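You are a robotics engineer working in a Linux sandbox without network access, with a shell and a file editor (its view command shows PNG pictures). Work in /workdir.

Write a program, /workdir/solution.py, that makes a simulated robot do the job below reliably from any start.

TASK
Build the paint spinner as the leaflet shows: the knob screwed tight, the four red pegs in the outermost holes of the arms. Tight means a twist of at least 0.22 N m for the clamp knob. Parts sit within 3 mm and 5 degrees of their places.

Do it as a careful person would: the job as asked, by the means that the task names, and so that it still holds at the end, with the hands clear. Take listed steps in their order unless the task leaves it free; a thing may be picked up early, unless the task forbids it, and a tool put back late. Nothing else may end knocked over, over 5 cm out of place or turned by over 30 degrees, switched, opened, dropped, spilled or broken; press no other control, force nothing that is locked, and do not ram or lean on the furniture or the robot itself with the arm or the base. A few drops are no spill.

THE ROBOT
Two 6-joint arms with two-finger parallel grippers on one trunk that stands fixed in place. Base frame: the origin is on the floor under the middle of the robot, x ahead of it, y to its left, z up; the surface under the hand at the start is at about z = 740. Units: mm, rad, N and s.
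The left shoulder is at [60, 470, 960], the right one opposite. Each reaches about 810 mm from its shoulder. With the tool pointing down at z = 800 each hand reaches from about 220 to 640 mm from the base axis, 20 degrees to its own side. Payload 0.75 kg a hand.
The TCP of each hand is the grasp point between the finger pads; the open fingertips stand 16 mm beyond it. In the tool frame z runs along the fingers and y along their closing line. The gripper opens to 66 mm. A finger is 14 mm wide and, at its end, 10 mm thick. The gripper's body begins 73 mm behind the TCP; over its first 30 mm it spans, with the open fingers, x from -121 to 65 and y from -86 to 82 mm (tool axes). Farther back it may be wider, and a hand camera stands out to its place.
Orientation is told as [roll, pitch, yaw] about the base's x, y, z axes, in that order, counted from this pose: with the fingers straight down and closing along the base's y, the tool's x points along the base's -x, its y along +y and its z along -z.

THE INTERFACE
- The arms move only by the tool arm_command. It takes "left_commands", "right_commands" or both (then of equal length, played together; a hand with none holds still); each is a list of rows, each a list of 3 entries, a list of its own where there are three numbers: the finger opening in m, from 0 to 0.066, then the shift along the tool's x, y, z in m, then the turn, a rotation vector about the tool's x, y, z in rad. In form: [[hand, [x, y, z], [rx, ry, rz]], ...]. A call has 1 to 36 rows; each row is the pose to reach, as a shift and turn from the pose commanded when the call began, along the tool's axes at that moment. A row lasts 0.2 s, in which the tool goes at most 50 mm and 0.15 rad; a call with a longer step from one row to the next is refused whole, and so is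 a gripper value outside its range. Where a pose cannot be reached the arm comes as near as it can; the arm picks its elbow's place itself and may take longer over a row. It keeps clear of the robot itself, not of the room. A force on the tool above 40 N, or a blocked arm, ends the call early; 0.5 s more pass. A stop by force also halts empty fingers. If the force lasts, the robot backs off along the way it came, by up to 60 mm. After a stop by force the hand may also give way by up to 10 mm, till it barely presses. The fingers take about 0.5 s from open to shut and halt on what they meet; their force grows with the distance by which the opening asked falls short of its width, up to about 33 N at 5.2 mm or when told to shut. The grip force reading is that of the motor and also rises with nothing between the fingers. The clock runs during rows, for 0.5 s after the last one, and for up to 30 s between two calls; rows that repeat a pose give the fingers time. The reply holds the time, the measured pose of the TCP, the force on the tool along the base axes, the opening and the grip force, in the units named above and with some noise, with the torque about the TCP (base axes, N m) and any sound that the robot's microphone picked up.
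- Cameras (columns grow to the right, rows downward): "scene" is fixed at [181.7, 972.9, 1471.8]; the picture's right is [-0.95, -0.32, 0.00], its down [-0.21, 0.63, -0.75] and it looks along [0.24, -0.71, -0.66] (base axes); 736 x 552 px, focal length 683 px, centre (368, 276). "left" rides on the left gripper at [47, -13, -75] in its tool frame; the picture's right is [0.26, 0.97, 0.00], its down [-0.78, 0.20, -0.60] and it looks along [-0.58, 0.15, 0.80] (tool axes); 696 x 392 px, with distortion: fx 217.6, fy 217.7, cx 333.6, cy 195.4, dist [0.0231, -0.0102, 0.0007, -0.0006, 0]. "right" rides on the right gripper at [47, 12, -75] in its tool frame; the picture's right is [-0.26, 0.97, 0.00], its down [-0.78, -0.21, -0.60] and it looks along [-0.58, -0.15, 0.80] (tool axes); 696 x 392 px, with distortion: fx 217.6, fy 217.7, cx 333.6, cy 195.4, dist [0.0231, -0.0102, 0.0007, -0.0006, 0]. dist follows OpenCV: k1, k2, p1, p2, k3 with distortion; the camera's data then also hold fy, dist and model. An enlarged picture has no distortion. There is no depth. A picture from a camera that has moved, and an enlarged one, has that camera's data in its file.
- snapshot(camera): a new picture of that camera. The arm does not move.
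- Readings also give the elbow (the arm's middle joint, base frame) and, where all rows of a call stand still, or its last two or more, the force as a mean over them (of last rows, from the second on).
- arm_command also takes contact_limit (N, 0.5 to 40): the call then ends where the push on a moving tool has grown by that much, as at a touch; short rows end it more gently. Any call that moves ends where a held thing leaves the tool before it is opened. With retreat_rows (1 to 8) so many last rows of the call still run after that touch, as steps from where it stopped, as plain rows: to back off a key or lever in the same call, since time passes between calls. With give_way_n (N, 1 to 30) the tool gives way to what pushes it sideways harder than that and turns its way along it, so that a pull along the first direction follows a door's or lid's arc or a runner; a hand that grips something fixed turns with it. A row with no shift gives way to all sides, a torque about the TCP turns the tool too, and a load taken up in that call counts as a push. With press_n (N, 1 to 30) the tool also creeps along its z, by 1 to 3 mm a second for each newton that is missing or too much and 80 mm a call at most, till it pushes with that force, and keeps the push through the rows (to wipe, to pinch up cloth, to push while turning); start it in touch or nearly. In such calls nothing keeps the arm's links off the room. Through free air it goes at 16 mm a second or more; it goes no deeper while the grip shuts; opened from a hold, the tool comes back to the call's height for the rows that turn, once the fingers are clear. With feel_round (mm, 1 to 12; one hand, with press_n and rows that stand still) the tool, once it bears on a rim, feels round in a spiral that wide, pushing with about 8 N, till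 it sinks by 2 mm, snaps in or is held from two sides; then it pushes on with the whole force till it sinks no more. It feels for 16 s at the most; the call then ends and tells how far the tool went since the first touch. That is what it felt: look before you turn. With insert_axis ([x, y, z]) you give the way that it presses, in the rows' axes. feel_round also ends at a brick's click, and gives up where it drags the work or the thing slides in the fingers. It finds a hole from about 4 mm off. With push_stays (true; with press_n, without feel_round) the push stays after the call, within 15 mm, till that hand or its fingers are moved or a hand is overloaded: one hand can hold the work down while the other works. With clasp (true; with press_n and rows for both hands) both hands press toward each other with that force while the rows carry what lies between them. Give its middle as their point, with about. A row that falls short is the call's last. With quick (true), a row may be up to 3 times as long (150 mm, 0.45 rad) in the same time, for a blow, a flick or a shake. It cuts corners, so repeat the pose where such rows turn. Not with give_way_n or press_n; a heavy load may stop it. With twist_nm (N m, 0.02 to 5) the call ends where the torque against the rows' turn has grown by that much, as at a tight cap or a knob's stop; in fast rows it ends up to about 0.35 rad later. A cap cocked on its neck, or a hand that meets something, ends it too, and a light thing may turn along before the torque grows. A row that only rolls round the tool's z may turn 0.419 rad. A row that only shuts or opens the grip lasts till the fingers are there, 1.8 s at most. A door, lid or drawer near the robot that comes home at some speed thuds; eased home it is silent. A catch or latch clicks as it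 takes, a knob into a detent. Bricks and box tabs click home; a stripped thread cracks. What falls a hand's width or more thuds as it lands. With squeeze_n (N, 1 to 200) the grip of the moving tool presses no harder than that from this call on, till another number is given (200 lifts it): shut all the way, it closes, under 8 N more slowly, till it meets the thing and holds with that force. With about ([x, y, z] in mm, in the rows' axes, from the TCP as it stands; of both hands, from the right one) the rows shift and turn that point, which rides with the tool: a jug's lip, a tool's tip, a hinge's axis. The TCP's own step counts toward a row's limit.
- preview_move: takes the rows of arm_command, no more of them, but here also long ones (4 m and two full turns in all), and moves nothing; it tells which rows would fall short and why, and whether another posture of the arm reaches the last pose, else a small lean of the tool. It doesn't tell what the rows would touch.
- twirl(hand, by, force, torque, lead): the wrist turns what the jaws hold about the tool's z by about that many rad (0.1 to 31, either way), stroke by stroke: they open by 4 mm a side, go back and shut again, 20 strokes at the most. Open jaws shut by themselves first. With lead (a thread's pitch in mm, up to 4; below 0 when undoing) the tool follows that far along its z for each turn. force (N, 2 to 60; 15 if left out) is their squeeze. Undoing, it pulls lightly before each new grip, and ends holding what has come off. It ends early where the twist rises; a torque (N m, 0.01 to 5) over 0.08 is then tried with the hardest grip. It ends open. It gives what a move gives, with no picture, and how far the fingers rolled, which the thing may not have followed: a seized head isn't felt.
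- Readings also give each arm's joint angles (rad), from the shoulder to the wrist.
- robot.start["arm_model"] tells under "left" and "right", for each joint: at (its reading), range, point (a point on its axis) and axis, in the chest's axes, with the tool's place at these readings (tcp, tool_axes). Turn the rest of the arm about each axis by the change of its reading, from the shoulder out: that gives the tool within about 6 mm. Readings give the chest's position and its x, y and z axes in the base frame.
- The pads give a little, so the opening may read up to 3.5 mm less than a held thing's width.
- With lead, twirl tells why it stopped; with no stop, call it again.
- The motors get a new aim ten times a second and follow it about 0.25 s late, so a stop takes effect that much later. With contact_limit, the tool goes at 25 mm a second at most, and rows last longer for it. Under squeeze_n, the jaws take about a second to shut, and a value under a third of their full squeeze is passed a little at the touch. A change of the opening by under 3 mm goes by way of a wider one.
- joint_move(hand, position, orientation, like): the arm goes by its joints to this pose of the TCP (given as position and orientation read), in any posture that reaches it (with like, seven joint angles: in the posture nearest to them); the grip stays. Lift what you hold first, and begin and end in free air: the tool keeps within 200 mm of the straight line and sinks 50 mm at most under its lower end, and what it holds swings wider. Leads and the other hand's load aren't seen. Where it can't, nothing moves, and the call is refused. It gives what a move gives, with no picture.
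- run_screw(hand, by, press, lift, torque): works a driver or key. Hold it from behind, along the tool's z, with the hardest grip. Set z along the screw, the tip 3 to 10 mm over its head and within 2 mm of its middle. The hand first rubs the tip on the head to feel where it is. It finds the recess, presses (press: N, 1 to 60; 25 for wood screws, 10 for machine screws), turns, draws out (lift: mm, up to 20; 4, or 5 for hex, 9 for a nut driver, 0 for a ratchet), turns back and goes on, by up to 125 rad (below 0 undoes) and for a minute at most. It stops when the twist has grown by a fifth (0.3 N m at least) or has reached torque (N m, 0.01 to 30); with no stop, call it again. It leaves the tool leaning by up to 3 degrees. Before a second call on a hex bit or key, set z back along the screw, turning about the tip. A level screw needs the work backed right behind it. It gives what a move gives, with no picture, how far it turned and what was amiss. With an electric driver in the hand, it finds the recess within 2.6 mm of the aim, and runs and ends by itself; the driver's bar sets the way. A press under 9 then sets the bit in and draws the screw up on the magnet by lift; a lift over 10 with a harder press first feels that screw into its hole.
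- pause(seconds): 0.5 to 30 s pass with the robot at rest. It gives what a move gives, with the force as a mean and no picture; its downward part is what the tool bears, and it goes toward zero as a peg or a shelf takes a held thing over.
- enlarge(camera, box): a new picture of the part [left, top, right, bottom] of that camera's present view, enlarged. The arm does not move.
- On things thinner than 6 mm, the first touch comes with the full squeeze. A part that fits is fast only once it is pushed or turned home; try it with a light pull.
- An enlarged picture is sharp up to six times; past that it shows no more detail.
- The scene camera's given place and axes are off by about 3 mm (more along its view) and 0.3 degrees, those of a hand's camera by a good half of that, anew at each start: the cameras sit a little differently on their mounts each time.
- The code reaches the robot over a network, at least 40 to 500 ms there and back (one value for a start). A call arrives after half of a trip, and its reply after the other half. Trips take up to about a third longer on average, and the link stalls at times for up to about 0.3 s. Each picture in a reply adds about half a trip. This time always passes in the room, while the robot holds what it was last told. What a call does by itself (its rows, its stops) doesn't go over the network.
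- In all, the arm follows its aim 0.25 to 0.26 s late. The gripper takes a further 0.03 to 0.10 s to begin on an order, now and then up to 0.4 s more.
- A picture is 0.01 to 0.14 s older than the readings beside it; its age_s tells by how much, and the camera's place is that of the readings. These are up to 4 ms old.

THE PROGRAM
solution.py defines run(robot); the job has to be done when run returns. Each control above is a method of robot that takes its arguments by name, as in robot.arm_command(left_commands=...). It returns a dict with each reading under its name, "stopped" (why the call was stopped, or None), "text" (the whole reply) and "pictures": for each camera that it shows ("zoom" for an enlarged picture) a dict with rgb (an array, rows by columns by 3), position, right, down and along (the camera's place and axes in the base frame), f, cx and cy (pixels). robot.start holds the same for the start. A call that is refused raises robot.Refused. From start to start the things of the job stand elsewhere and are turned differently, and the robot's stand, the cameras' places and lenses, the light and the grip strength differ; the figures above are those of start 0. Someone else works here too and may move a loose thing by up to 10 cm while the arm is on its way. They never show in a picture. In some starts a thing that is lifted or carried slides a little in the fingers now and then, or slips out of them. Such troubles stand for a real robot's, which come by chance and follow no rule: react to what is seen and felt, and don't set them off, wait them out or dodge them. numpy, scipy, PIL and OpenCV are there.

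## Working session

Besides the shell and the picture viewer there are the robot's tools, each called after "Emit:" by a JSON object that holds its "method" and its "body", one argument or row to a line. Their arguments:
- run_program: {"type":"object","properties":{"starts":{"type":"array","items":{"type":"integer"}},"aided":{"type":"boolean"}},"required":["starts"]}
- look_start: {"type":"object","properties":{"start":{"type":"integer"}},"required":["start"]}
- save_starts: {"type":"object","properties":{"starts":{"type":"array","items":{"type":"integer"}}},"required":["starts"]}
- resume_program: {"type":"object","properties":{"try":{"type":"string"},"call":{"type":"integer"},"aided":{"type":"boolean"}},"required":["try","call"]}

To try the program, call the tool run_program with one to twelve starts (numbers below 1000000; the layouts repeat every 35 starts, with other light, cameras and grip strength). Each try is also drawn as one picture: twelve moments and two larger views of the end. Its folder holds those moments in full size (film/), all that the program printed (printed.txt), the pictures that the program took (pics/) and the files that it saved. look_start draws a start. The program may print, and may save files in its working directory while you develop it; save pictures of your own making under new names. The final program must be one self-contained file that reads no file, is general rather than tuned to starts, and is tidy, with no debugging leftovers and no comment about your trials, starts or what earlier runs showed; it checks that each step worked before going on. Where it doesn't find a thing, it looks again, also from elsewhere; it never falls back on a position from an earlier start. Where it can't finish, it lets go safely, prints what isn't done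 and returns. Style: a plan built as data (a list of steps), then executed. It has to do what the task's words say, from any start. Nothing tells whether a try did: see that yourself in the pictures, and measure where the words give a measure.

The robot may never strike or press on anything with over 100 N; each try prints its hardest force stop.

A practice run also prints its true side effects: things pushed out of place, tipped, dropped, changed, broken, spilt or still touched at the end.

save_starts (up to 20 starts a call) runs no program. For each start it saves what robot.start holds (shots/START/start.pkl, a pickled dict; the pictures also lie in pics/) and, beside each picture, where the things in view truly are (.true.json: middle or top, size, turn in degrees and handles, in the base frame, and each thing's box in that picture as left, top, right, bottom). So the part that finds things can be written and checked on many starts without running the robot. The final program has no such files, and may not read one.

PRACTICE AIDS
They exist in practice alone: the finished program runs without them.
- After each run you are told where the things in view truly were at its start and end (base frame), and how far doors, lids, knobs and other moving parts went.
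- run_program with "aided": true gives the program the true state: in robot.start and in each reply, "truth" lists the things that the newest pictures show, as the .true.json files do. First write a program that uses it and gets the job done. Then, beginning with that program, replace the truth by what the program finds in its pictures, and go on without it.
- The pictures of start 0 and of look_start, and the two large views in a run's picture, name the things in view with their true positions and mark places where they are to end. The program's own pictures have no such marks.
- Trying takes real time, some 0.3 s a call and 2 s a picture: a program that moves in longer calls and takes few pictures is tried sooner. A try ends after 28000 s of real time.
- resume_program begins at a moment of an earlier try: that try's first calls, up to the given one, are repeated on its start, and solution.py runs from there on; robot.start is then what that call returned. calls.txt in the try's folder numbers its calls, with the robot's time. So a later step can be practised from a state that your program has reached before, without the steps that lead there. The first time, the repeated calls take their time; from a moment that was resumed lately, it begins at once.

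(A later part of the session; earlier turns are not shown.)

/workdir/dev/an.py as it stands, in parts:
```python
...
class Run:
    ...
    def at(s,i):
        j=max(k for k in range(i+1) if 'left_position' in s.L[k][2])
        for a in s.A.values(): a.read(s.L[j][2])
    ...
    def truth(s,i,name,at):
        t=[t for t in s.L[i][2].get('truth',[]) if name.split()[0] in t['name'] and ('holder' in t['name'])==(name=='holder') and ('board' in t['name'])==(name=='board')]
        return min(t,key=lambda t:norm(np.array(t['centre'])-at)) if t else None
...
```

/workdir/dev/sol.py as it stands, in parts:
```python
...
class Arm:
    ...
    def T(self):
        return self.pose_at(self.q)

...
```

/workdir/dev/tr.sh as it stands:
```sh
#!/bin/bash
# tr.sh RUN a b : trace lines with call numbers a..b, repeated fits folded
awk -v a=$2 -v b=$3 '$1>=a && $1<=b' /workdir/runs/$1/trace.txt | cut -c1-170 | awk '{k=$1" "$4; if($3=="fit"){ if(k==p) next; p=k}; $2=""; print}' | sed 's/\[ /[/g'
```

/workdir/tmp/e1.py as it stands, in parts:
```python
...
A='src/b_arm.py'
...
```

```bash
cd /workdir; cat src/a_geometry.py src/c_view.py src/f_parts.py src/g_fit.py; cat dev/trace.py dev/extra.py
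```

```text
"""Builds the paint spinner: foot, bowl, bearing, hub, two arms, knob and four pegs.

The hands first calibrate their joints and cameras from pictures of the bench.  Every part is
then found by fitting its edges, measured again in the fingers and checked after it is set.
Lengths are in mm, angles in rad; a pose is a 4 x 4 matrix.
"""
import contextlib
import copy
import dataclasses
import functools
import itertools

import cv2
import numpy as np
from numpy.linalg import inv
from scipy.spatial import ConvexHull
from scipy.spatial.transform import Rotation

BOARD_Z = 746.0
TABLE_Z = 740.0
UP = np.array([0.0, 0.0, 1.0])
FINGERS_DOWN = np.diag([-1.0, 1.0, -1.0])


class Trouble(Exception):
    """A step did not work out."""


# ---------------------------------------------------------------- geometry

def pose(R=np.eye(3), p=(0, 0, 0)):
    T = np.eye(4)
    T[:3, :3], T[:3, 3] = R, p
    return T


def apply(T, points):
    return np.asarray(points, float) @ T[:3, :3].T + T[:3, 3]


def rot(vector):
    return cv2.Rodrigues(np.array(vector, float))[0]


def rotvec(R):
    return Rotation.from_matrix(R[:3, :3]).as_rotvec()


def rot_y(a):
    c, s = np.cos(a), np.sin(a)
    return np.array([[c, 0, s], [0, 1, 0], [-s, 0, c]])


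def rot_z(a):
    c, s = np.cos(a), np.sin(a)
    return np.array([[c, -s, 0], [s, c, 0], [0, 0, 1]])


def norm(v):
    return float(np.linalg.norm(v))


def unit(v):
    return np.asarray(v, float) / (norm(v) + 1e-12)


def wrap(a, period=2 * np.pi):
    return (a + period / 2) % period - period / 2


def heading(v):
    return float(np.arctan2(v[1], v[0]))


def angle(a, b):
    return float(np.arccos(np.clip(unit(a) @ unit(b), -1, 1)))


def shifted(T, d):
    return pose(T[:3, :3], T[:3, 3] + d)


def nudged(T, x):
    """T after a small shift x[:3] and turn x[3:] in its own axes."""
    return T @ pose(rot(x[3:6]), x[:3])


def upright(x, y, z, yaw=0.0):
    return pose(rot_z(yaw), (x, y, z))


def turned_like(T, grip, like, period):
    """T @ grip, with T first turned about its own z (freely, or by whole periods) to come nearest to like."""
    M = T[:3, :3].T @ like[:3, :3] @ grip[:3, :3].T
    yaw = np.arctan2(M[1, 0] - M[0, 1], M[0, 0] + M[1, 1])
    return T @ pose(rot_z(yaw - wrap(yaw, period) if period else yaw)) @ grip


def tool_pose(p, yaw=0.0, lean=0.0):
    """Fingers down, then leaning so that they point ahead along the heading yaw."""
    return pose(rot_z(yaw) @ rot_y(-lean) @ FINGERS_DOWN, p)


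# ---------------------------------------------------------------- pictures

# Cross-sections of a finger in tool axes: z, its two x, and its two faces (y from the pad outward).
FINGER = np.array([(16, -0.9, 8.9, -0.3, 1.6), (-38, -19.5, 20.2, 4.6, 23.1), (-44, -22, 26, 4.6, 25),
                   (-54, -25, 28, 5.3, 26), (-58, -22, 22, 5.5, 26), (-73, -19, 19, 6, 28)])
PAD = np.array([3.5, 0, 12.5])


def camera_pose(picture):
    u, _, v = np.linalg.svd(np.array([picture["right"], picture["down"], picture["along"]]).T)
    return pose(u @ v, picture["position"])


def sample(image, pixels):
    return cv2.remap(image, pixels.astype(np.float32), None, cv2.INTER_LINEAR, borderMode=cv2.BORDER_REPLICATE)


def grain(image, faint=5.0):
    """At each pixel the direction across the edge there, doubled, as a complex number; near 0 without an edge."""
    gx, gy = (cv2.Sobel(image, cv2.CV_32F, k, 1 - k, scale=1 / 8) for k in (1, 0))
    xx, xy, yy = (cv2.transform(a * b, np.ones((1, 3))) for a, b in ((gx, gx), (gx, gy), (gy, gy)))
    return np.dstack([xx - yy, 2 * xy]) / (xx + yy + faint ** 2)[..., None]


def likeness(rgb, brightness, colour):
    """How like a colour each pixel is, from 0 to 1.  A colour is log red/green, log green/blue
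    and the log brightness over that of the whole picture."""
    r, g, b = np.moveaxis(np.log(rgb.astype(np.float32) + 8), -1, 0)
    chroma = ((r - g - colour[0]) ** 2 + (g - b - colour[1]) ** 2) / (0.08 + 0.2 * norm(colour[:2])) ** 2
    return np.exp(-0.5 * (chroma + (((r + g + b) / 3 - np.log(brightness + 8) - colour[2]) / 0.35) ** 2))


class View:
    """A picture from a hand's camera, placed by that arm's calibration."""

    def __init__(self, picture, arm):
        self.arm = arm
        self.rgb = picture["rgb"]
        self.size = np.array(self.rgb.shape[1::-1])
        self.focal = np.float32([picture["f"], picture.get("fy", picture["f"])])
        self.centre = np.float32([picture["cx"], picture["cy"]]) - 0.5
        self.dist = np.float32(picture.get("dist", np.zeros(5)))
        self.q = inverse(arm.side, camera_pose(picture) @ inv(arm.given_mount))
        self.width = arm.width
        self.screens = []
        self.place()
        self.brightness = np.median(self.rgb[self.room > 3][::7].mean(1))

    def place(self):
        self.tool = self.arm.pose_at(self.q)
        self.T = self.tool @ self.arm.mount
        self.eye = self.T[:3, 3]
        free = np.pad(np.ones(self.size[::-1] - 4, np.uint8), 2)
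        for sign, k in itertools.product((-1, 1), range(len(FINGER) - 1)):
            corners = [(x, sign * (self.width / 2 + y), cut[0]) for cut in FINGER[k:k + 2] for x in cut[1:3] for y in cut[3:]]
            outline = cv2.convexHull(self.project(apply(self.tool, corners)).round().astype(np.int32))
            cv2.fillConvexPoly(free, outline, 0)
        self.room = cv2.distanceTransform(free, cv2.DIST_L2, 3)

    def unmasked(self):
        """The same view with nothing in the way of what lies in the picture."""
        view = copy.copy(self)
        view.room, view.screens = np.full_like(self.room, 99), []
        return view

    def project(self, points):
        T = self.T.astype(points.dtype)
        x, y, z = np.tensordot(T[:3, :3], points - T[:3, 3], (0, -1))
        x, y = x / np.maximum(z, 1e-2), y / np.maximum(z, 1e-2)
        if self.dist.any():
            k1, k2, p1, p2 = self.dist[:4]
            x, y = np.clip(x, -4, 4), np.clip(y, -4, 4)
            r2 = np.minimum(x * x + y * y, 4)
            radial = 1 + r2 * (k1 + k2 * r2) + 2 * (p2 * x + p1 * y)
            x, y = x * radial + p2 * r2, y * radial + p1 * r2
        return np.clip(np.stack([x * self.focal[0] + self.centre[0], y * self.focal[1] + self.centre[1]], -1), -3e4, 3e4)

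    def shows(self, points, margin=2.0):
        """Whether each point lies in the picture, at least margin pixels from its border and the fingers."""
        x, y = np.moveaxis(self.project(points).round().astype(np.int32), -1, 0)
        room = self.room[np.clip(y, 0, self.size[1] - 1), np.clip(x, 0, self.size[0] - 1)]
        return (room > margin) & (points @ self.T[:3, 2] > 15 + self.eye @ self.T[:3, 2])

    def sees(self, points, margin, others=()):
        """Whether each point is clear of the shapes that stand before the camera, grown by a margin in mm."""
        seen = np.ones(points.shape[:-1], bool)
        for shape, T in [*others, *self.screens]:
            seen &= ~shape.hides(apply(inv(T), points.reshape(-1, 3)), apply(inv(T), self.eye), margin).reshape(seen.shape)
        return seen

    def redness(self, T):
        """The share of red in the picture along the axis of a peg, if one stood at T."""
        axis = apply(T, np.outer(np.linspace(16, 36, 12), UP))
        r, g, b = np.log(sample(self.rgb, self.project(axis)[None])[0] + 8.0).T
        return np.mean((r - g > np.maximum(0.55, 2.5 * abs(g - b))) & self.sees(axis, 2))

    def distance(self, points):
        return np.sqrt((points - self.eye.astype(points.dtype)) ** 2 @ np.ones(3, points.dtype))

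    def scale(self, point):
        """Pixels to the mm at this point."""
        return self.focal[0] / max((point - self.eye) @ self.T[:3, 2], 30)


# ---------------------------------------------------------------- the parts

def square(x0, y0, x1, y1, z):
    corners = [(x0, y0, z), (x1, y0, z), (x1, y1, z), (x0, y1, z)]
    return list(zip(corners, corners[1:] + corners[:1]))


def bar_shape(length, width, height, holes, notch_up=False):
    x, y = length / 2, width / 2
    rings = [(at, 0, height / 2 if notch_up and at == 0 else height, 4.27) for at in holes]
    if notch_up:
        boxes = [((-x, -y, 0), (x, y, height / 2))] + [((s * 10.5, -y, 0), (s * x, y, height)) for s in (-1, 1)]
        top = square(-x, -y, -10.5, y, height) + square(10.5, -y, x, y, height)
    else:
        boxes, top = [((-x, -y, 0), (x, y, height))], square(-x, -y, x, y, height)
    return Shape(boxes, rings=rings, lines=top + square(-x, -y, x, y, 0))


LUGS = [(a * 14.1, b * 14.1) for a in (-1, 1) for b in (-1, 1)]
ARM_HOLES = (-92, -58, 0, 58, 92)
SHAPES = {
    "board": Shape([((-180, -450, -6), (180, 450, 0))], lines=square(-180, -450, 180, 450, 0), spacing=100),
    "leaflet": Shape([((0, -210, -30), (328, 210, 0))], lines=square(0, -210, 328, 210, 0), spacing=100),
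    "holder": bar_shape(200, 36, 14, (-75, -25, 25, 75)),
    "foot": Shape(rounds=[(0, 19, 64.7, 0), (19, 34.6, 19.9, 0), (34, 36, 18, 0), (36, 59.7, 5.8, 0), (59, 62, 4.3, 0)],
                  rings=[(0, 0, z, r) for z, r in ((0.5, 64.7), (19, 64.7), (34.6, 19.9), (36, 18), (59.7, 5.8), (62, 4.3))],
                  flanks=[(36, 59.7, 5.85, 5.85)], spacing=10),
    "spindle": Shape(rounds=[(36, 59.7, 5.8, 0), (59, 62, 4.3, 0)], flanks=[(36, 59.7, 5.85, 5.85)],
                     rings=[(0, 0, 59.7, 5.8), (0, 0, 62, 4.3)]),
    "bowl": Shape(rounds=[(0, 3, 125, 20.4), (0, 84, 125, 122), (0, 12, 24.3, 20.4)], spacing=14,
                  rings=[(0, 0, 84, 125), (0, 0, 84, 122), (0, 0, 12, 20.4), (0, 0, 12, 24.3)]),
    "collar": Shape(rounds=[(0, 12, 24.3, 20.4)], rings=[(0, 0, 12, 20.4), (0, 0, 12, 24.3)]),
    "bearing": Shape(rounds=[(0, 9.6, 16, 6.15)],
                     rings=[(0, 0, z, r) for z, r in ((10, 6.05), (9.6, 8.98), (9.6, 13.03), (10, 15.7), (0.4, 15.75))]),
    "hub": Shape([((x - 3.3, y - 3.3, 30), (x + 3.3, y + 3.3, 37)) for x, y in LUGS], [(0, 30, 24, 0), (30, 52, 4, 0)],
                 rings=[(0, 0, 0, 23.8), (0, 0, 30, 23.65), (0, 0, 53, 3.05)], flanks=[(0, 30, 23.85, 23.85), (30, 52, 4, 4)],
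                 lines=[line for x, y in LUGS for half, z in ((3.3, 37), (2.6, 39))
                        for line in square(x - half, y - half, x + half, y + half, z)]),
    "blue arm": bar_shape(210, 19.9, 12, ARM_HOLES, notch_up=True),
    "orange arm": bar_shape(210, 20.08, 12, ARM_HOLES),
    "knob": Shape(rounds=[(1, 15.7, 16.8, 0), (0, 18, 14.9, 0)], flanks=[(1.2, 15.7, 16.9, 16.9)],
                  rings=[(0, 0, 1.2, 16.8), (0, 0, 15.7, 16.8), (0, 0, 18, 14.9)]),
    "peg": Shape(rounds=[(0, 11, 3.75, 0), (11, 32.7, 8, 0), (32, 36, 6, 0), (36, 40, 3.5, 0)],
                 rings=[(0, 0, 11, 8), (0, 0, 32.7, 8), (0, 0, 40, 3.45)],
                 flanks=[(1, 11, 3.75, 3.75), (11, 32.7, 8, 8), (32.7, 39.3, 8, 4.3)]),
}


@dataclasses.dataclass
class Kind:
    """How a thing is recognised: its colour, the height of its telling slice and the turn after
    which it looks the same (0 if it is round)."""
    colour: tuple
    level: float
    period: float = 0.0


KINDS = {
    "board": Kind((0.12, 0.17, -0.04), -0.2, np.pi),
    "holder": Kind((0.16, 0.3, 0.18), 13.5, np.pi),
    "foot": Kind((-0.02, -0.03, -0.55), 18.5),
    "bowl": Kind((0, 0.03, 0.3), 83.5),
    "bearing": Kind((0.6, 0.17, -0.3), 9.5),
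    "hub": Kind((0, 0.01, 0.3), 29.5, np.pi / 2),
    "blue arm": Kind((-0.43, -0.5, -0.3), 11.5, np.pi),
    "orange arm": Kind((0.63, 0.8, -0.3), 11.5, np.pi),
    "knob": Kind((0, 0, -0.88), 15),
    "peg": Kind((1.17, 0.04, -0.72), 25),
}


ROLLERS = ("bearing", "hub", "knob", "peg")


def on_its_side(name):
    """The pose of a round part that has fallen over, from the spot on the floor under its middle."""
    shape = SHAPES[name]
    return pose(rot_y(np.pi / 2), (-shape.skin[:, 2].mean(), 0, shape.radius))


@dataclasses.dataclass
class Hold:
    """How a part is gripped: its width between the fingers, the height of the pads over its
    bottom, their places across it and, for a bar, along it, and how much wider the fingers open."""
    width: float
    height: float
    across: float = 0.0
    along: tuple = (0.0,)
    play: float = 18.0


BAR_HOLD = Hold(20, 5.5, along=(-80, -55, -30, 30, 55, 80))
HOLDS = {"foot": Hold(40, 28), "bowl": Hold(3, 57.5, across=122), "bearing": Hold(32, 5.5), "hub": Hold(48, 19),
         "blue arm": BAR_HOLD, "orange arm": BAR_HOLD, "knob": Hold(34, 8), "peg": Hold(16, 22.5, play=10)}


@dataclasses.dataclass(eq=False)
class Thing:
    """Something on the bench; loose if it may be moved about, lost if it has to be looked for."""
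    name: str
    T: np.ndarray
    loose: bool = False
    lost: bool = False

    @property
    def shape(self):
        return SHAPES[self.name]

    @property
    def at(self):
        return self.T[:3, 3]

    @property
    def skin(self):
        return apply(self.T, self.shape.skin)

    @property
    def lying(self):
        return self.T[2, 2] < 0.6

    @property
    def on_bench(self):
        """Whether it stands on the board or the table."""
        return self.T[2, 2] > 0.93 and self.at[2] < BOARD_Z + 10

    def gap(self, points):
        """The least distance from the points to the thing, as far as they are near it."""
        local = (points - self.at) @ self.T[:3, :3]
        near = local[(local * local).sum(1) < (self.shape.size + 30) ** 2]
        return self.shape.distance(near).min() if len(near) else 30.0


# ---------------------------------------------------------------- fitting a shape to pictures

def outline(view, shape, T, others, spacing=4.0):
    """The edge points of a shape that a view can show (its own axes), their pixels and their normals there."""
    scale = view.scale(T[:3, 3])
    points, along = shape.edges(apply(inv(T), view.eye), max(0.6, spacing / scale))
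    places = apply(T, points)
    seen = view.shows(places, max(2.0, 0.7 * scale)) & view.sees(places, 0.5, others)
    pixels = view.project(places[seen])
    step = view.project(places[seen] + 0.1 * along[seen] @ T[:3, :3].T) - pixels
    return points[seen], pixels, step[:, ::-1] * (1, -1) / (np.linalg.norm(step, axis=1, keepdims=True) + 1e-9)


def shrunk(view, factor):
    """The picture, smoothed and made smaller by a whole factor."""
    image = view.rgb[:view.size[1] // factor * factor, :view.size[0] // factor * factor].astype(np.float32)
    return cv2.GaussianBlur(cv2.resize(image, None, fx=1 / factor, fy=1 / factor, interpolation=cv2.INTER_AREA), (0, 0), 0.7)


def sweep(views, shape, T, reach, turn, pivot, others):
    """The turn about the pivot's z, up to turn, and the level shift, up to reach, that fit the pictures best."""
    scales = [view.scale(T[:3, 3]) for view in views]
    pitch = max(1.0, 1.3 / max(scales), reach / 22)
    shifts = np.array(list(itertools.product(steps(-reach, reach, pitch), repeat=2)))
    factors = [max(1, int(scale * pitch / 1.5)) for scale in scales]
    grains = [cv2.GaussianBlur(grain(shrunk(v, k)), (0, 0), 1.0) for v, k in zip(views, factors)]
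    best = (-np.inf, T, np.zeros(3))
    lever = np.linalg.norm(apply(inv(pivot), shape.skin)[:, :2], axis=1).max()
    for yaw in steps(-turn, turn, 1.5 * pitch / lever):
        turned, score, count = T @ pivot @ pose(rot_z(yaw)) @ inv(pivot), np.zeros(len(shifts)), 0
        for view, factor, field in zip(views, factors, grains):
            points, pixels, normals = outline(view, shape, turned, others, 3.0 * factor)
            if len(points):
                moves = np.array([view.project(apply(turned, points) + d) - pixels for d in np.eye(3)[:2]])
                found = sample(field, (pixels + np.tensordot(shifts, moves, 1) + 0.5) / factor - 0.5)
                score += found[..., 0] @ (normals[:, 0] ** 2 - normals[:, 1] ** 2) + found[..., 1] @ (2 * normals.prod(1))
                count += len(points)
        score = score / (count + 10) - 0.02 * (shifts ** 2).sum(1) / reach ** 2
        if score.max() > best[0]:
            best = (score.max(), turned, np.r_[shifts[score.argmax()], 0])
    return best[1:]


def edge_offsets(image, pixels, normals, window):
    """How far along each normal the likeliest edge lies, and whether there is one."""
    along = np.arange(-window - 1, window + 1.01, 0.5)
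    lines = pixels[:, None] + along[None, :, None] * normals[:, None]
    profile = sum(sample(image, lines + k * normals[:, None, ::-1] * (1, -1)) for k in (-1, 0, 1)) / 3
    slope = np.linalg.norm(profile[:, 2:] - profile[:, :-2], axis=2)
    before, here, after = slope[:, :-2], slope[:, 1:-1], slope[:, 2:]
    merit = (here >= before) * (here > after) * (here > 3.5) * np.minimum(here, 25) ** 0.7
    merit = merit * np.exp(-0.5 * (along[2:-2] / (0.6 * window)) ** 2)
    pick = np.arange(len(pixels)), merit.argmax(1)
    bend = np.minimum(before[pick] - 2 * here[pick] + after[pick], -1e-6)
    return along[2:-2][pick[1]] + 0.25 * (before[pick] - after[pick]) / bend, merit.max(1) > 0


def fit(views, shape, guess, spread, others=(), reach=4.0, turn=0.0, pivot=np.eye(4)):
    """Fits a shape's edges to the views; gives its pose and the share of the edges that were found.

    spread tells how far the guess may be off, along and about the axes of pivot, a pose on the shape.
    All views but the last may be shifted a little as a whole, as a camera's place is not known exactly.
    """
    start, shift = sweep(views, shape, guess, reach, turn, pivot, others)
    T = shifted(start, shift)
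    scales = [view.scale(T[:3, 3]) for view in views]
    play = [0.3 * scale + 0.002 * view.focal[0] for view, scale in zip(views[:-1], scales)] + [0.01]
    stiffness = 1 / np.r_[spread, np.repeat(play, 2)] ** 2
    slips, support = np.zeros((len(views), 2)), 0.0
    for window in (2.5, 1.8, 1.2, 0.8, 0.6, 0.6):
        off = inv(start @ pivot) @ T @ pivot
        H, g = np.diag(stiffness), -stiffness * np.r_[off[:3, 3], rotvec(off), slips.ravel()]
        near = []
        for k, (view, scale) in enumerate(zip(views, scales)):
            factor = max(1, int(window * scale / 4))
            points, pixels, normals = outline(view, shape, T, others)
            if len(points) < 6:
                continue
            width = max(window * scale / factor, 1.2 + window / 2)
            miss, found = edge_offsets(shrunk(view, factor), (pixels + slips[k] + 0.5) / factor - 0.5, normals, width)
            miss = miss * factor
            J = np.zeros((len(points), len(g)))
            for j, x in enumerate(0.01 * np.eye(6)):
                J[:, j] = ((view.project(apply(nudged(T @ pivot, x) @ inv(pivot), points)) - pixels) * normals).sum(1) / 0.01
            J[:, 6 + 2 * k:8 + 2 * k] = normals
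            weight = found / (1 + (miss / (0.4 * width * factor)) ** 2) / max(0.4, 0.15 * scale) ** 2 * min(1, 40 / len(points))
            H, g = H + J.T @ (weight[:, None] * J), g + J.T @ (weight * miss)
            near.append(found & (abs(miss) < max(0.8, 0.35 * scale)))
        if sum(map(len, near)) < 15:
            return guess, 0.0
        x = np.linalg.solve(H, g)
        T, slips, support = nudged(T @ pivot, x) @ inv(pivot), slips + x[6:].reshape(-1, 2), np.concatenate(near).mean()
    return T, support


# ---- dev tracing
np.set_printoptions(precision=1,suppress=True,linewidth=200)
_T0=_time.time();_depth=[0];_R=[None];_FITS=[]
def _show(x):
    if isinstance(x,Thing): return '%s%s'%(x.name,x.at.round())
    if isinstance(x,Reach): return '%s%d/%.2f(%.1f)@%s'%(x.grip.arm.side[0],x.grip.along,x.grip.lean,x.cost,x.T[:2,3].round()) if x.grip else 'NONE'
    if isinstance(x,Seat): return x.part+str(x.at)
    if isinstance(x,(float,np.floating)): return '%.2f'%x
    if isinstance(x,(bool,np.bool_,int)): return str(x)
    return ''
_OUT=[]
def _log(*a):
    if not _OUT: _OUT.append(open('trace.txt','w'))
    print('%4d %4.0f'%(_R[0].n,_R[0].t),' '*_depth[0],*a,file=_OUT[0],flush=True)
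def _wrap(cls,name,after=None):
    f=getattr(cls,name)
    def g(self,*a,**k):
        if not after: _log(name,*[s for s in map(_show,a) if s])
        _depth[0]+=1
        try: r=f(self,*a,**k)
        except Trouble as e:
            if not getattr(e,'told',0): e.told=1;_log('TROUBLE',e)
            raise
        finally: _depth[0]-=1
        if after: _log(name,after(self,r,*a))
        return r
    setattr(cls,name,g)
def _truth(name,at):
    name=name.replace('spindle','foot').replace('collar','bowl');t=[t for t in (_R[0].truth or []) if name.split()[0] in t['name'] and ('holder' in t['name'])==(name=='holder')]
    if not t: return None
    return min(t,key=lambda t:norm(np.array(t['centre'][:2])-at[:2]))
def _err(name,T):
    t=_truth(name,T[:3,3])
    if not t or name in('board','leaflet'): return ''
    c=apply(T,(0,0,SHAPES[name.replace('collar','bowl')].skin[:,2].max()/2))
    return 'err%s t%.0f'%(c-t['centre'],t['tilt'])
_fit=fit
def fit(views,shape,guess,*a,**k):
    T,s=_fit(views,shape,guess,*a,**k);name=([n for n in SHAPES if SHAPES[n] is shape] or ['?'])[0]
    _FITS.append((_R[0].n,name,guess,T,s,[getattr(v,'n',0) for v in views]))
    if _VERB[0] and name!='?': _log('  fit',name,'%.2f'%s,'d',T[:3,3]-guess[:3,3],'tilt %.1f'%np.degrees(angle(T[:3,2],UP)),_err(name,T))
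    return T,s
_VERB=[0];_vinit=View.__init__
def _vi(self,*a): _vinit(self,*a);self.n=_R[0].n
View.__init__=_vi
for _n in('find','take','stand','seat','put_aside','slide','fit_part','tighten','make_room','look_at_rotor','check_seated','screw','line_up','empty_holes','free_hand','ease_in','lookout','push_rotor'): _wrap(Builder,_n)
def _surveyed(s,r):
    _VERB[0]=1;_pk.dump([(a.offsets,a.flex,a.mount) for a in s.arms],open('calib.pkl','wb'))
    return 'cpu %.0f '%_time.process_time()+' '.join(map(_show,s.things))
_wrap(Builder,'survey',_surveyed)
_sits=sits
def sits(T,target):
    r=_sits(T,target);_log('sits',r,(inv(target)@T)[:3,3],'tilt %.1f'%np.degrees(angle(T[:3,2],target[:3,2])));return r
_wrap(Builder,'lower',lambda s,r,tool,*a:'off %s F %s w %.1f'%(s.grip.arm.T[:3,3]-tool[:3,3],s.grip.arm.force,s.grip.arm.width))
_wrap(Builder,'roll',lambda s,r,by,*a:'%.2f of %.2f M %s z %.1f %s'%(r,by,s.worker.reply[s.worker.side+'_moment'][2],s.worker.T[2,3],(s.worker.stopped or '')[:20]))
_wrap(Builder,'seen_on',lambda s,r,seat,thing,view,target:'%s colour %.2f'%(r,view.redness(target)))
_move=Arm.move
def _mv(self,goal,speed=30.0,free=True):
    T0=self.T;_move(self,goal,speed,free)
    if speed==1.5: _log('   step',goal[:3,3]-T0[:3,3],'went',self.T[:3,3]-T0[:3,3],'w %.1f'%self.width)
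Arm.move=_mv
PLAN=[(t,getattr(Builder,f.__name__),*a) for t,f,*a in PLAN]
_run=run
def run(robot):
    _R[0]=robot=Recorder(robot)
    try: _run(robot)
    except Exception: print(_tb.format_exc()[-900:]);_log(_tb.format_exc())
    finally: _log('END cpu %.0f real %.0f rss %d'%(_time.process_time(),_time.time()-_T0,__import__('resource').getrusage(0).ru_maxrss/1000));robot.save();_pk.dump(_FITS,open('fits.pkl','wb'))


# ---- dev: extra practice once the job is done
_GENTLE=[0];_fingers=Arm.fingers
def _fing(self,opening,**k):
    if _GENTLE[0] and opening==0 and not k: k=dict(squeeze_n=2)
    return _fingers(self,opening,**k)
Arm.fingers=_fing
def _state(self):
    return [(t['centre'],t['tilt']) for t in (self.robot.truth or []) if t['name']=='carrier peg']
def _out(self,peg,by):
    arm=self.grip.arm;arm.fingers(0,squeeze_n=3)
    for _ in range(4): arm.move(shifted(arm.T,by/4*UP),1.5,free=False)
    arm.fingers(0,squeeze_n=200)
def _retake(self,seat):
    peg=min((t for t in self.things if t.name=='peg'),key=lambda t:norm(t.at-self.place_of(seat)[:3,3]));peg.loose=True
    reach=min(self.ways_onto(seat).values(),key=lambda e:e.cost+3*abs(e.grip.lean));_GENTLE[0]=1
    try: self.take(peg,reach)
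    finally: _GENTLE[0]=0
    _out(self,peg,16);return peg,reach
def _extra(self,seats):
    global ACROSS,LIGHT_GRIP
    _log('NATURAL DONE',_state(self));print('natural done at',self.robot.t,_state(self))
    if getattr(self,'extra',0): return
    self.extra=1;rng=np.random.default_rng(int(self.robot.start['left_position'][0]*10))
    if self.robot.t>1900: return
    try:
        seat=seats[rng.integers(4)];peg,reach=_retake(self,seat);grip=self.grip
        V=[(-1.5,1),(1.5,3),(-1.5,3),(1.5,1),(-1.5,1),(1.5,3)];V=[V[k] for k in rng.permutation(6)]
        for ACROSS,LIGHT_GRIP in V:
            parent=self.named(seat.on);goal=self.place_of(seat);hole=goal[:3,3]
            r=cheapest(goal,{grip:0.0},self.but(parent,peg),taste=functools.partial(peg_sight,hole,unit(hole-parent.at)))
            _log('VARIANT',ACROSS,LIGHT_GRIP)
            target,tool=self.line_up(seat,r.tool,np.eye(4))
            if self.ease_in(seat,target,tool,[]): _log('check_seated rehearsal');_out(self,peg,14)
            self.lift(12)
        ACROSS,LIGHT_GRIP=1.5,1;_log('VARIANT',ACROSS,LIGHT_GRIP)
        c=self.named('hub').at;arm=grip.arm;a=heading(self.named('blue arm').T[:3,0])+np.pi/4;a=heading(arm.T[:3,3]-c)+wrap(a-heading(arm.T[:3,3]-c),np.pi/2)
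        T=turned_like(upright(*(c+78*rot_z(a)[:,0])[:2],800),inv(self.in_hand),tool_pose((0,0,0),a),0.0)
        self.travel(arm,shifted(T,70*UP));arm.settle(shifted(T,35*UP),2,2);arm.move(T@pose(rot_y(rng.choice([-.12,.12]))),4)
        _log('INJECT');arm.fingers(24);self.robot.pause(seconds=2);arm.fingers(0);arm.move(shifted(arm.T,60*UP),6);self.check_grip()
    except (Trouble,self.robot.Refused) as e: _log('extra:',e)
    ACROSS,LIGHT_GRIP=1.5,1
    for _ in range(4):
        try: self.free_hand();self.fit_pegs(seats);break
        except (Trouble,self.robot.Refused) as e:
            _log('extra:',e)
            if 'out of reach' in str(e) or self.robot.t>2300: break
    _log('EXTRA DONE',_state(self))
PLAN.insert(len(PLAN)-1,('extra',_extra,PLAN[-2][2]))
```

```bash
cd /workdir; ./dev/tr.sh 031_start49 55 100 | head -80; grep -n "" runs/031_start49/printed.txt | head -30
```

```text
55  fit bowl 0.96 d [0.3 0.5 0.6] tilt 0.2 err[-4.3 2.3 0.6] t0
57  fit bowl 0.98 d [-0. 0.2 0.4] tilt 0.3 err[-4.4 2.5 0.4] t0
66  seat bowl(0, 0, 22) l0/0.00(0.0)@[384. 182.]
66  line_up bowl(0, 0, 22)
67  TROUBLE the left hand was stopped: stopped in row 22 (left hand): the arm was blocked; the commanded pose is now the measured one
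67  free_hand
82  lower off [1.5 -0.7 22.9] F [-8.3 -2.2 6.1] w 2.6
85  fit_part bowl(0, 0, 22)
85  find bowl[441. 450. 769.]
85  lookout
89  fit bowl 0.98 d [-0.4 -0.7 -0.2] tilt 0.1 err[-3.8 1.8 -0.2] t0
89  lookout
93  fit bowl 0.23 d [-0.6 1.6 -1. ] tilt 1.7 err[-6.7 4.4 21.5] t0
93  sits False [57.8 266.6 -22.1] tilt 0.2
93  take bowl[442. 449. 746.] l0/0.00(0.0)@[442. 449.]
100  fit bowl 0.95 d [-0.3 1.1 0.4] tilt 0.2 err[-4.3 2.5 0.4] t0
1:put the bowl on the foot: the left hand was stopped: stopped in row 22 (left hand): the arm was blocked; the commanded pose is now the measured one
2:lay the blue arm on the hub: the left hand was stopped: stopped in row 9 (left hand): the held thing left the tool; the commanded pose is now the measured one
3:natural done at 1735.6 [([347.0, 98.0, 837.0], 0), ([469.0, 138.0, 837.0], 0), ([305.0, 222.0, 837.0], 0), ([428.0, 263.0, 837.0], 0)]
```

```bash
cd /workdir; ./dev/tr.sh 031_start49 30 57 | head -40; cd dev; python - <<'E'
from an import *
r=Run('031_start49')
for i in range(62,84):
    n,k,rep=r.L[i]
    r.at(i);a=r.A['left']
    t=r.truth(i,'bowl',np.array([441,450,770]))
    print(i,n,len(k.get('left_commands',[])),a.T[:3,3],'q',np.round(a.q,2),'F',a.force,'w',a.width,t and (t['centre'],t['tilt']), (rep.get('stopped') or '')[:40])
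n,k,rep=r.L[67]
for row in k['left_commands']: print(np.round(np.array(row[1])*1000,1),np.round(row[2],2))
print(rep['text'])
E
```

```text
40  survey cpu 73 board[496. 146. 745.] holder[601. -144. 747.] foot[384. 182. 747.] bowl[449. 441. 746.] blue arm[467. -144. 746.] orange arm[549. -318. 744
40  free_hand
40  make_room
40  find foot[384. 182. 747.]
40  lookout
44  fit foot 0.84 d [-0.3 -0.4 1.4] tilt 0.4 err[-2.9 0.8 1.4] t0
44  lookout
48  fit foot 0.83 d [-0.3 -0.3 1.5] tilt 0.4 err[-2.9 0.9 1.5] t0
48  free_hand
48  fit_part bowl(0, 0, 22)
48  sits False [64.2 258.9 -21.9] tilt 0.2
48  take bowl[449. 441. 746.] l0/0.00(0.0)@[449. 441.]
55  fit bowl 0.96 d [0.3 0.5 0.6] tilt 0.2 err[-4.3 2.3 0.6] t0
57  fit bowl 0.98 d [-0. 0.2 0.4] tilt 0.3 err[-4.4 2.5 0.4] t0
62 arm_command 3 [435.4 562.2 815.8] q [ 0.2  0.4  1.9 -0.   0.8  0.1] F [1.  0.1 2.4] w 20.7 ([453.0, 439.0, 788.0], 0) 
63 arm_command 2 [434.  562.4 815.9] q [ 0.2  0.4  1.9 -0.   0.8  0.1] F [ 4.8  1.2 -2.9] w 20.7 ([453.0, 439.0, 788.0], 0) 
64 arm_command 2 [434.2 562.5 815.8] q [ 0.2  0.4  1.9 -0.   0.8  0.1] F [2.2 0.5 0.1] w 20.7 ([453.0, 439.0, 788.0], 0) 
65 arm_command 2 [434.  562.3 815.8] q [ 0.2  0.4  1.9 -0.   0.8  0.1] F [1.2 0.1 0. ] w 2.7 ([453.0, 438.0, 788.0], 0) 
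66 arm_command 7 [429.7 561.5 830.5] q [ 0.2  0.3  1.9 -0.   0.8  0.1] F [-0.6 -0.7 -6.7] w 2.7 ([447.0, 437.0, 802.0], 1) 
67 arm_command 30 [453.8 459.6 901.9] q [-0.1  0.2  1.8  0.1  1.1  0.1] F [ 4.1 -0.6 -1.3] w 4.3 ([436.0, 353.0, 820.0], 16) stopped in row 22 (left hand): the arm w
68 arm_command 2 [453.5 459.8 901.7] q [-0.1  0.2  1.8  0.1  1.1  0.1] F [ 3.2  0.6 -1.2] w 4.3 ([436.0, 353.0, 820.0], 16) 
69 arm_command 17 [452.  459.3 945.1] q [-0.1  0.2  1.8  0.1  1.2  0.1] F [-0.1  0.3 -6.5] w 4.3 ([437.0, 351.0, 864.0], 15) 
70 arm_command 19 [409.9 567.6 869.5] q [ 0.3  0.2  2.  -0.   0.9 -0. ] F [ 1.5 -0.7  0.2] w 3.7 ([445.0, 453.0, 804.0], 8) 
71 arm_command 3 [407.5 567.  866.2] q [ 0.3  0.2  2.  -0.   0.9 -0. ] F [-6.2 -1.2 -3.1] w 3.4 ([441.0, 451.0, 802.0], 7) 
72 arm_command 3 [408.1 566.6 864.7] q [ 0.3  0.2  2.  -0.   0.9 -0. ] F [-3.  -1.4 -1.6] w 3.8 ([442.0, 450.0, 801.0], 6) 
73 arm_command 3 [410.4 567.7 860.3] q [ 0.3  0.2  2.  -0.   0.9 -0. ] F [-3.4 -0.4 -1. ] w 3.2 ([444.0, 450.0, 799.0], 5) 
74 arm_command 2 [409.5 567.7 856.8] q [ 0.3  0.2  2.  -0.   0.9 -0. ] F [-6.1 -0.6 -2. ] w 2.7 ([442.0, 449.0, 798.0], 5) 
75 arm_command 2 [410.5 568.8 855.2] q [ 0.3  0.2  2.  -0.   0.9 -0. ] F [-4.3 -1.8 -1.5] w 2.8 ([443.0, 450.0, 797.0], 4) 
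76 arm_command 2 [408.6 566.8 851.2] q [ 0.3  0.2  2.  -0.   0.9 -0. ] F [2.1 0.3 0.1] w 2.8 ([443.0, 448.0, 795.0], 3) 
77 arm_command 3 [410.4 568.8 848.9] q [ 0.3  0.2  2.  -0.   0.9 -0. ] F [-4.6 -0.9 -1.4] w 2.6 ([443.0, 449.0, 794.0], 3) 
78 arm_command 2 [411.9 568.9 846.7] q [ 0.3  0.2  2.  -0.   0.8 -0. ] F [0.1 0.6 1.2] w 2.6 ([445.0, 449.0, 793.0], 2) 
79 arm_command 3 [408.9 567.8 843.4] q [ 0.3  0.2  2.  -0.   0.8 -0. ] F [2.4 0.7 1.5] w 2.6 ([444.0, 447.0, 791.0], 1) 
80 arm_command 3 [411.2 569.  841.5] q [ 0.3  0.3  2.  -0.   0.8 -0. ] F [-6.1 -2.   0.5] w 2.6 ([445.0, 448.0, 790.0], 1) 
81 arm_command 3 [409.7 568.1 838.2] q [ 0.3  0.3  2.  -0.   0.8 -0. ] F [3.7 1.8 7.1] w 2.6 ([445.0, 447.0, 788.0], 0) 
82 arm_command 3 [411.9 568.3 838.1] q [ 0.3  0.3  2.  -0.   0.8 -0. ] F [-8.3 -2.2  6.1] w 2.6 ([446.0, 447.0, 788.0], 0) 
83 arm_command 2 [412.1 568.2 838.3] q [ 0.3  0.3  2.  -0.   0.8 -0. ] F [ 1.6  1.4 -0.3] w 2.6 ([446.0, 447.0, 788.0], 0) 
[ 4.4 -0.3  0.8] [0. 0. 0.]
[ 4.  -0.4 -8.2] [0. 0. 0.]
[  3.5  -0.5 -21.6] [0. 0. 0.]
[  2.9  -0.6 -35.1] [0. 0. 0.]
[  2.4  -0.7 -48.5] [0. 0. 0.]
[  2.1  -0.7 -57.5] [0. 0. 0.]
[  1.9  -0.8 -61.9] [0. 0. 0.]
[  5.3  -6.5 -59.2] [0. 0. 0.]
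[  5.9 -16.3 -59.2] [0. 0. 0.]
[  7.6 -31.  -59.2] [0.  0.  0.1]
[  9.3 -45.7 -59.2] [0.  0.  0.1]
[ 11.  -60.5 -59.3] [0.  0.  0.1]
[ 12.6 -75.2 -59.3] [0.  0.  0.2]
[ 12.6 -90.3 -54.5] [0.  0.  0.2]
[  15.3 -104.9  -50.3] [0.  0.  0.2]
[  17.7 -119.5  -50.5] [0.  0.  0.3]
[  19.6 -134.2  -50.6] [0.  0.  0.3]
[  21.3 -148.9  -50.7] [0.  0.  0.3]
[  23.1 -163.6  -50.8] [0.  0.  0.4]
[  24.8 -178.3  -50.9] [0.  0.  0.4]
[  26.6 -193.   -51. ] [0.  0.  0.5]
[  28.3 -207.6  -51.1] [0.  0.  0.5]
[  30.1 -222.3  -51.3] [0.  0.  0.5]
[  31.8 -236.9  -51.4] [0.  0.  0.6]
[  33.6 -251.6  -51.5] [0.  0.  0.6]
[  35.3 -266.2  -51.6] [0.  0.  0.6]
[  36.5 -275.9  -51.7] [0.  0.  0.7]
[  37.1 -280.8  -51.8] [0.  0.  0.7]
[  39.9 -279.4  -36.6] [0.  0.  0.7]
[  39.9 -279.4  -36.6] [0.  0.  0.7]
time_s: 143.7
left_position: [458.3, 456.6, 901.1]
left_orientation: [0.052, -0.035, -0.136]
left_contact_force: [4.1, -0.6, -1.3]
left_moment: [0.4, 0.1, -0.11]
left_opening: 4.3
left_grasp_force: 32.6
left_joint angles: [0.058, 0.223, 0.0, 1.827, -0.056, 1.052, -0.052]
left_elbow: [184.1, 463.3, 1238.2]
right_position: [261.0, -520.5, 1025.8]
right_orientation: [0.003, 0.017, 0.004]
right_contact_force: [0.3, -0.3, -0.1]
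right_moment: [0.02, 0.06, -0.02]
right_opening: 66.0
right_grasp_force: 0.0
right_joint angles: [-0.244, -0.487, 0.0, 2.15, -0.002, 1.497, -0.248]
right_elbow: [-25.6, -445.1, 1253.0]
left joints allow a turn about the tool's z of: [2.967, -2.967]
chest position: [-0.1, 0.1, 960.1]
chest axes: [[1.0, 0.0, 0.0], [0.0, 1.0, 0.0], [0.0, 0.0, 1.0]]
stops so far: 1
stopped in row 22 (left hand): the arm was blocked; the commanded pose is now the measured one
```

```bash
cd /workdir; for s in 36 37 41 77 48 49 50 53 54 56; do echo "== $s"; grep -n "TROUBLE\|NATURAL\|EXTRA DONE\|END cpu" runs/031_start$s/trace.txt | cut -c1-150 | cut -d: -f2- ; done; cd dev; python - <<'E'
from an import *
r=Run('031_start49')
for i in (57,66,67,69,82,100):
    t=r.truth(i,'foot',np.array([384,182,770]));print(i,t and t['centre'])
E
```

```text
== 36
1083 1602  NATURAL DONE [([520.0, 146.0, 837.0], 0), ([396.0, 112.0, 837.0], 0), ([361.0, 238.0, 837.0], 0), ([484.0, 273.0, 837.0], 0)]
1346 2044   TROUBLE the peg is out of reach
1346 2044  EXTRA DONE [([513.0, 250.0, 780.0], 90), ([432.0, 101.0, 837.0], 0), ([449.0, 227.0, 780.0], 90), ([406.0, 234.0, 780.0], 90)]
1348 2079  END cpu 321 real 5471 rss 281
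== 37
 955 1385  NATURAL DONE [([405.0, 120.0, 837.0], 0), ([531.0, 145.0, 837.0], 0), ([379.0, 249.0, 837.0], 0), ([506.0, 274.0, 837.0], 0)]
1222 1760  EXTRA DONE [([405.0, 120.0, 837.0], 0), ([531.0, 145.0, 837.0], 0), ([379.0, 249.0, 837.0], 0), ([506.0, 274.0, 837.0], 0)]
1224 1770  END cpu 230 real 4667 rss 281
== 41
 132  250     TROUBLE the left hand was stopped: stopped in row 10 (left hand): the held thing left the tool; the commanded pose is now the measure
 978 1474  NATURAL DONE [([318.0, 255.0, 837.0], 0), ([485.0, 179.0, 837.0], 0), ([438.0, 301.0, 837.0], 0), ([364.0, 133.0, 837.0], 0)]
1251 1849  EXTRA DONE [([315.0, 249.0, 837.0], 0), ([487.0, 185.0, 837.0], 0), ([432.0, 303.0, 837.0], 0), ([370.0, 131.0, 837.0], 0)]
1253 1858  END cpu 258 real 5110 rss 281
== 77
  81  166     TROUBLE something has been moved
 904 1309  NATURAL DONE [([426.0, 285.0, 837.0], 0), ([243.0, 270.0, 837.0], 0), ([343.0, 186.0, 837.0], 0), ([326.0, 369.0, 837.0], 0)]
1184 1684  EXTRA DONE [([425.0, 276.0, 837.0], 0), ([241.0, 279.0, 837.0], 0), ([332.0, 186.0, 837.0], 0), ([334.0, 370.0, 837.0], 0)]
1186 1692  END cpu 232 real 4677 rss 281
== 48
 949 1715  NATURAL DONE [([484.0, 279.0, 837.0], 0), ([426.0, 105.0, 837.0], 0), ([542.0, 160.0, 837.0], 0), ([368.0, 223.0, 837.0], 0)]
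1204 2140  EXTRA DONE [([470.0, 283.0, 837.0], 0), ([441.0, 102.0, 837.0], 0), ([546.0, 175.0, 837.0], 0), ([365.0, 209.0, 837.0], 0)]
1206 2153  END cpu 237 real 5155 rss 281
== 49
  67  144     TROUBLE the left hand was stopped: stopped in row 22 (left hand): the arm was blocked; the commanded pose is now the measured one
 341  570     TROUBLE the left hand was stopped: stopped in row 9 (left hand): the held thing left the tool; the commanded pose is now the measure
1107 1736  NATURAL DONE [([347.0, 98.0, 837.0], 0), ([469.0, 138.0, 837.0], 0), ([305.0, 222.0, 837.0], 0), ([428.0, 263.0, 837.0], 0)]
1454 2238  EXTRA DONE [([338.0, 103.0, 837.0], 0), ([464.0, 130.0, 837.0], 0), ([310.0, 231.0, 837.0], 0), ([436.0, 258.0, 837.0], 0)]
1456 2248  END cpu 276 real 5629 rss 280
== 50
 903 1278    TROUBLE the fingers do not get round the peg
1013 1423  NATURAL DONE [([531.0, 137.0, 837.0], 0), ([403.0, 120.0, 837.0], 0), ([514.0, 267.0, 837.0], 0), ([386.0, 250.0, 837.0], 0)]
1261 1753   TROUBLE the peg is out of reach
1261 1753  EXTRA DONE [([518.0, 124.0, 837.0], 0), ([448.0, 122.0, 780.0], 90), ([529.0, 254.0, 837.0], 0), ([401.0, 265.0, 837.0], 0)]
1263 1773  END cpu 265 real 4609 rss 281
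== 53
 908 1247  NATURAL DONE [([379.0, 156.0, 837.0], 0), ([442.0, 270.0, 837.0], 0), ([327.0, 333.0, 837.0], 0), ([265.0, 220.0, 837.0], 0)]
1220 1653  EXTRA DONE [([364.0, 153.0, 837.0], 0), ([444.0, 256.0, 837.0], 0), ([341.0, 336.0, 837.0], 0), ([261.0, 234.0, 837.0], 0)]
1222 1662  END cpu 240 real 4854 rss 281
== 54
 891 1556  NATURAL DONE [([264.0, 215.0, 837.0], 0), ([386.0, 254.0, 837.0], 0), ([304.0, 89.0, 837.0], 0), ([426.0, 129.0, 837.0], 0)]
1243 2187   TROUBLE the peg is out of reach
1243 2187  EXTRA DONE [([243.0, 175.0, 780.0], 90), ([387.0, 254.0, 837.0], 0), ([303.0, 90.0, 837.0], 0), ([264.0, 216.0, 837.0], 0)]
1245 2204  END cpu 277 real 5298 rss 281
== 56
 872 1319  NATURAL DONE [([374.0, 315.0, 837.0], 0), ([301.0, 146.0, 837.0], 0), ([254.0, 269.0, 837.0], 0), ([422.0, 194.0, 837.0], 0)]
1363 2085  EXTRA DONE [([401.0, 299.0, 837.0], 0), ([275.0, 164.0, 837.0], 0), ([272.0, 295.0, 837.0], 0), ([404.0, 168.0, 837.0], 0)]
1365 2095  END cpu 307 real 5576 rss 283
57 [387.0, 181.0, 777.0]
66 [387.0, 181.0, 777.0]
67 [387.0, 181.0, 777.0]
69 [387.0, 181.0, 777.0]
82 [387.0, 181.0, 777.0]
100 [387.0, 181.0, 777.0]
```

```bash
cd /workdir; for s in 36 37 41 77 48 49 50 53 54 56; do echo "== $s"; grep " roll " runs/031_start$s/trace.txt | grep -v "of -" | tail -5 | cut -c1-110; done
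```

```text
== 36
 597  909    roll 2.38 of 2.40 M 0.09 z 852.6 
 601  915    roll 0.31 of 2.40 M -0.02 z 853.0 stopped in row 3 (le
 609  924    roll 0.32 of 2.40 M -0.03 z 855.0 stopped in row 4 (le
 618  938    roll 0.42 of 1.00 M -0.01 z 854.4 stopped in row 16 (l
 627  949    roll 0.11 of 1.00 M 0.02 z 854.1 stopped in row 6 (le
== 37
 551  838    roll 2.37 of 2.40 M 0.2 z 851.4 
 555  844    roll 0.16 of 2.40 M 0.01 z 851.7 stopped in row 3 (le
 559  849    roll 0.36 of 2.40 M -0.03 z 852.0 stopped in row 4 (le
 567  861    roll 0.44 of 1.00 M -0.01 z 854.8 stopped in row 17 (l
 575  871    roll 0.10 of 1.00 M 0.03 z 855.4 stopped in row 6 (le
== 41
 674 1062    roll 2.39 of 2.40 M 0.04 z 851.6 
 678 1068    roll 0.53 of 2.40 M -0.03 z 851.9 stopped in row 4 (le
 686 1078    roll 0.23 of 2.40 M -0.04 z 853.4 stopped in row 3 (le
 694 1089    roll 0.27 of 1.00 M 0.02 z 853.4 stopped in row 11 (l
 702 1101    roll 0.37 of 1.00 M 0.0 z 854.8 stopped in row 14 (l
== 77
 498  763    roll 2.38 of 2.40 M 0.01 z 851.9 
 502  770    roll 0.89 of 2.40 M -0.05 z 852.1 stopped in row 5 (le
 506  776    roll 0.59 of 2.40 M -0.03 z 852.3 stopped in row 4 (le
 510  786    roll 0.57 of 1.00 M -0.05 z 852.2 stopped in row 23 (l
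 515  793    roll 0.17 of 1.00 M -0.06 z 852.1 stopped in row 8 (le
== 48
 567 1064    roll 2.40 of 2.40 M 0.04 z 852.3 
 571 1072    roll 0.65 of 2.40 M -0.02 z 852.6 stopped in row 5 (le
 575 1078    roll 0.31 of 2.40 M -0.04 z 852.4 stopped in row 4 (le
 583 1093    roll 0.32 of 1.00 M 0.02 z 854.3 stopped in row 13 (l
 591 1105    roll 0.10 of 1.00 M 0.02 z 854.3 stopped in row 6 (le
== 49
 686 1119    roll 2.39 of 2.40 M 0.01 z 851.8 
 690 1126    roll 0.92 of 2.40 M 0.04 z 851.8 stopped in row 6 (le
 698 1136    roll 0.62 of 2.40 M -0.03 z 854.9 stopped in row 4 (le
 706 1147    roll 0.20 of 1.00 M -0.02 z 853.6 stopped in row 9 (le
 714 1159    roll 0.18 of 1.00 M 0.0 z 852.9 stopped in row 8 (le
== 50
 605  886    roll 2.38 of 2.40 M 0.24 z 852.6 
 609  892    roll 0.20 of 2.40 M 0.0 z 852.4 stopped in row 3 (le
 617  900    roll 0.43 of 2.40 M -0.02 z 855.2 stopped in row 4 (le
 625  911    roll 0.27 of 1.00 M 0.0 z 853.9 stopped in row 11 (l
 633  920    roll 0.11 of 1.00 M 0.03 z 853.6 stopped in row 6 (le
== 53
 620  889    roll 2.38 of 2.40 M 0.03 z 851.9 
 624  895    roll 0.91 of 2.40 M -0.06 z 852.0 stopped in row 5 (le
 628  901    roll 0.55 of 2.40 M -0.05 z 852.3 stopped in row 4 (le
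 637  912    roll 0.22 of 1.00 M -0.02 z 853.9 stopped in row 10 (l
 646  922    roll 0.05 of 1.00 M 0.05 z 853.2 stopped in row 4 (le
== 54
 543  969    roll 2.39 of 2.40 M 0.06 z 852.3 
 547  976    roll 0.54 of 2.40 M -0.05 z 852.7 stopped in row 4 (le
 555  987    roll 0.22 of 2.40 M 0.01 z 853.6 stopped in row 3 (le
 563  999    roll 0.27 of 1.00 M 0.02 z 854.2 stopped in row 11 (l
 571 1013    roll 0.32 of 1.00 M 0.0 z 853.6 stopped in row 14 (l
== 56
 455  725    roll 2.38 of 2.40 M 0.07 z 852.2 
 459  732    roll 0.69 of 2.40 M -0.02 z 852.5 stopped in row 4 (le
 467  742    roll 0.28 of 2.40 M -0.01 z 853.5 stopped in row 3 (le
 475  754    roll 0.34 of 1.00 M 0.01 z 853.4 stopped in row 14 (l
 483  765    roll 0.13 of 1.00 M 0.03 z 852.5 stopped in row 7 (le
```

```bash
cd /workdir; ls runs/031_start36 | head -20; cd dev; python - <<'E'
from an import *
for s in (36,41,54):
    r=Run(f'031_start{s}')
    rep=r.L[-1][2]
    for i in range(len(r.L)-1,0,-1):
        t=[t for t in r.L[i][2].get('truth',[]) if 'knob' in t['name']]
        if t: print(t);break
r=Run('031_start36')
print(r.L[618][2]['text']);print(r.L[627][2]['text'])
E
```

```text
calib.pkl
calls.txt
film
film.png
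fits.pkl
log.pkl
log.pkl1
log.pkl2
log.pkl3
pics
printed.txt
solution.py
trace.txt
[{'name': 'clamp knob', 'centre': [441.0, 193.0, 837.0], 'size': [34.0, 34.0, 18.0], 'yaw': 67.0, 'tilt': 0, 'foot_top_z': [828.0, 846.0]}]
[{'name': 'clamp knob', 'centre': [401.0, 217.0, 837.0], 'size': [34.0, 34.0, 18.0], 'yaw': -124.0, 'tilt': 0, 'foot_top_z': [828.0, 846.0]}]
[{'name': 'clamp knob', 'centre': [345.0, 172.0, 837.0], 'size': [34.0, 34.0, 18.0], 'yaw': -21.0, 'tilt': 0, 'foot_top_z': [828.0, 846.0]}]
time_s: 938.1
left_position: [441.3, 192.6, 852.5]
left_orientation: [0.014, -0.026, 1.051]
left_contact_force: [2.7, -1.7, 0.6]
left_moment: [0.09, 0.27, -0.01]
left_opening: 32.1
left_grasp_force: 31.3
left_joint angles: [0.639, 0.545, 0.0, 1.489, -0.026, 1.126, 1.7]
left_elbow: [227.7, 346.7, 1186.1]
right_position: [374.7, 90.6, 804.9]
right_orientation: [0.649, 0.01, -0.436]
right_contact_force: [0.3, -0.8, 0.4]
right_moment: [0.09, -0.06, -0.04]
right_opening: 66.0
right_grasp_force: 0.1
right_joint angles: [1.038, 0.843, 0.0, 1.257, 0.171, 0.401, 1.344]
right_elbow: [191.8, -240.6, 1117.1]
left joints allow a turn about the tool's z of: [4.712, -1.222]
chest position: [-0.0, 0.0, 960.0]
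chest axes: [[1.0, 0.0, 0.0], [0.0, 1.0, 0.0], [0.0, 0.0, 1.0]]
stopped in row 16 (left hand): the torque grew by the amount asked; the commanded pose is now the measured one
time_s: 949.1
left_position: [441.5, 193.4, 852.2]
left_orientation: [0.005, -0.028, 1.352]
left_contact_force: [2.4, -1.1, 0.2]
left_moment: [0.13, 0.15, 0.02]
left_opening: 32.7
left_grasp_force: 30.8
left_joint angles: [0.637, 0.543, 0.0, 1.492, -0.024, 1.122, 2.0]
left_elbow: [227.2, 349.3, 1185.9]
right_position: [368.0, 94.8, 805.6]
right_orientation: [0.651, 0.007, -0.422]
right_contact_force: [-0.5, -1.8, -0.3]
right_moment: [0.08, -0.08, -0.02]
right_opening: 66.0
right_grasp_force: 0.1
right_joint angles: [1.051, 0.843, 0.0, 1.253, 0.168, 0.403, 1.342]
right_elbow: [190.1, -240.4, 1117.7]
left joints allow a turn about the tool's z of: [5.061, -1.047]
chest position: [-0.0, 0.0, 960.0]
chest axes: [[1.0, 0.0, 0.0], [0.0, 1.0, 0.0], [0.0, 0.0, 1.0]]
stopped in row 6 (left hand): the torque grew by the amount asked; the commanded pose is now the measured one
```

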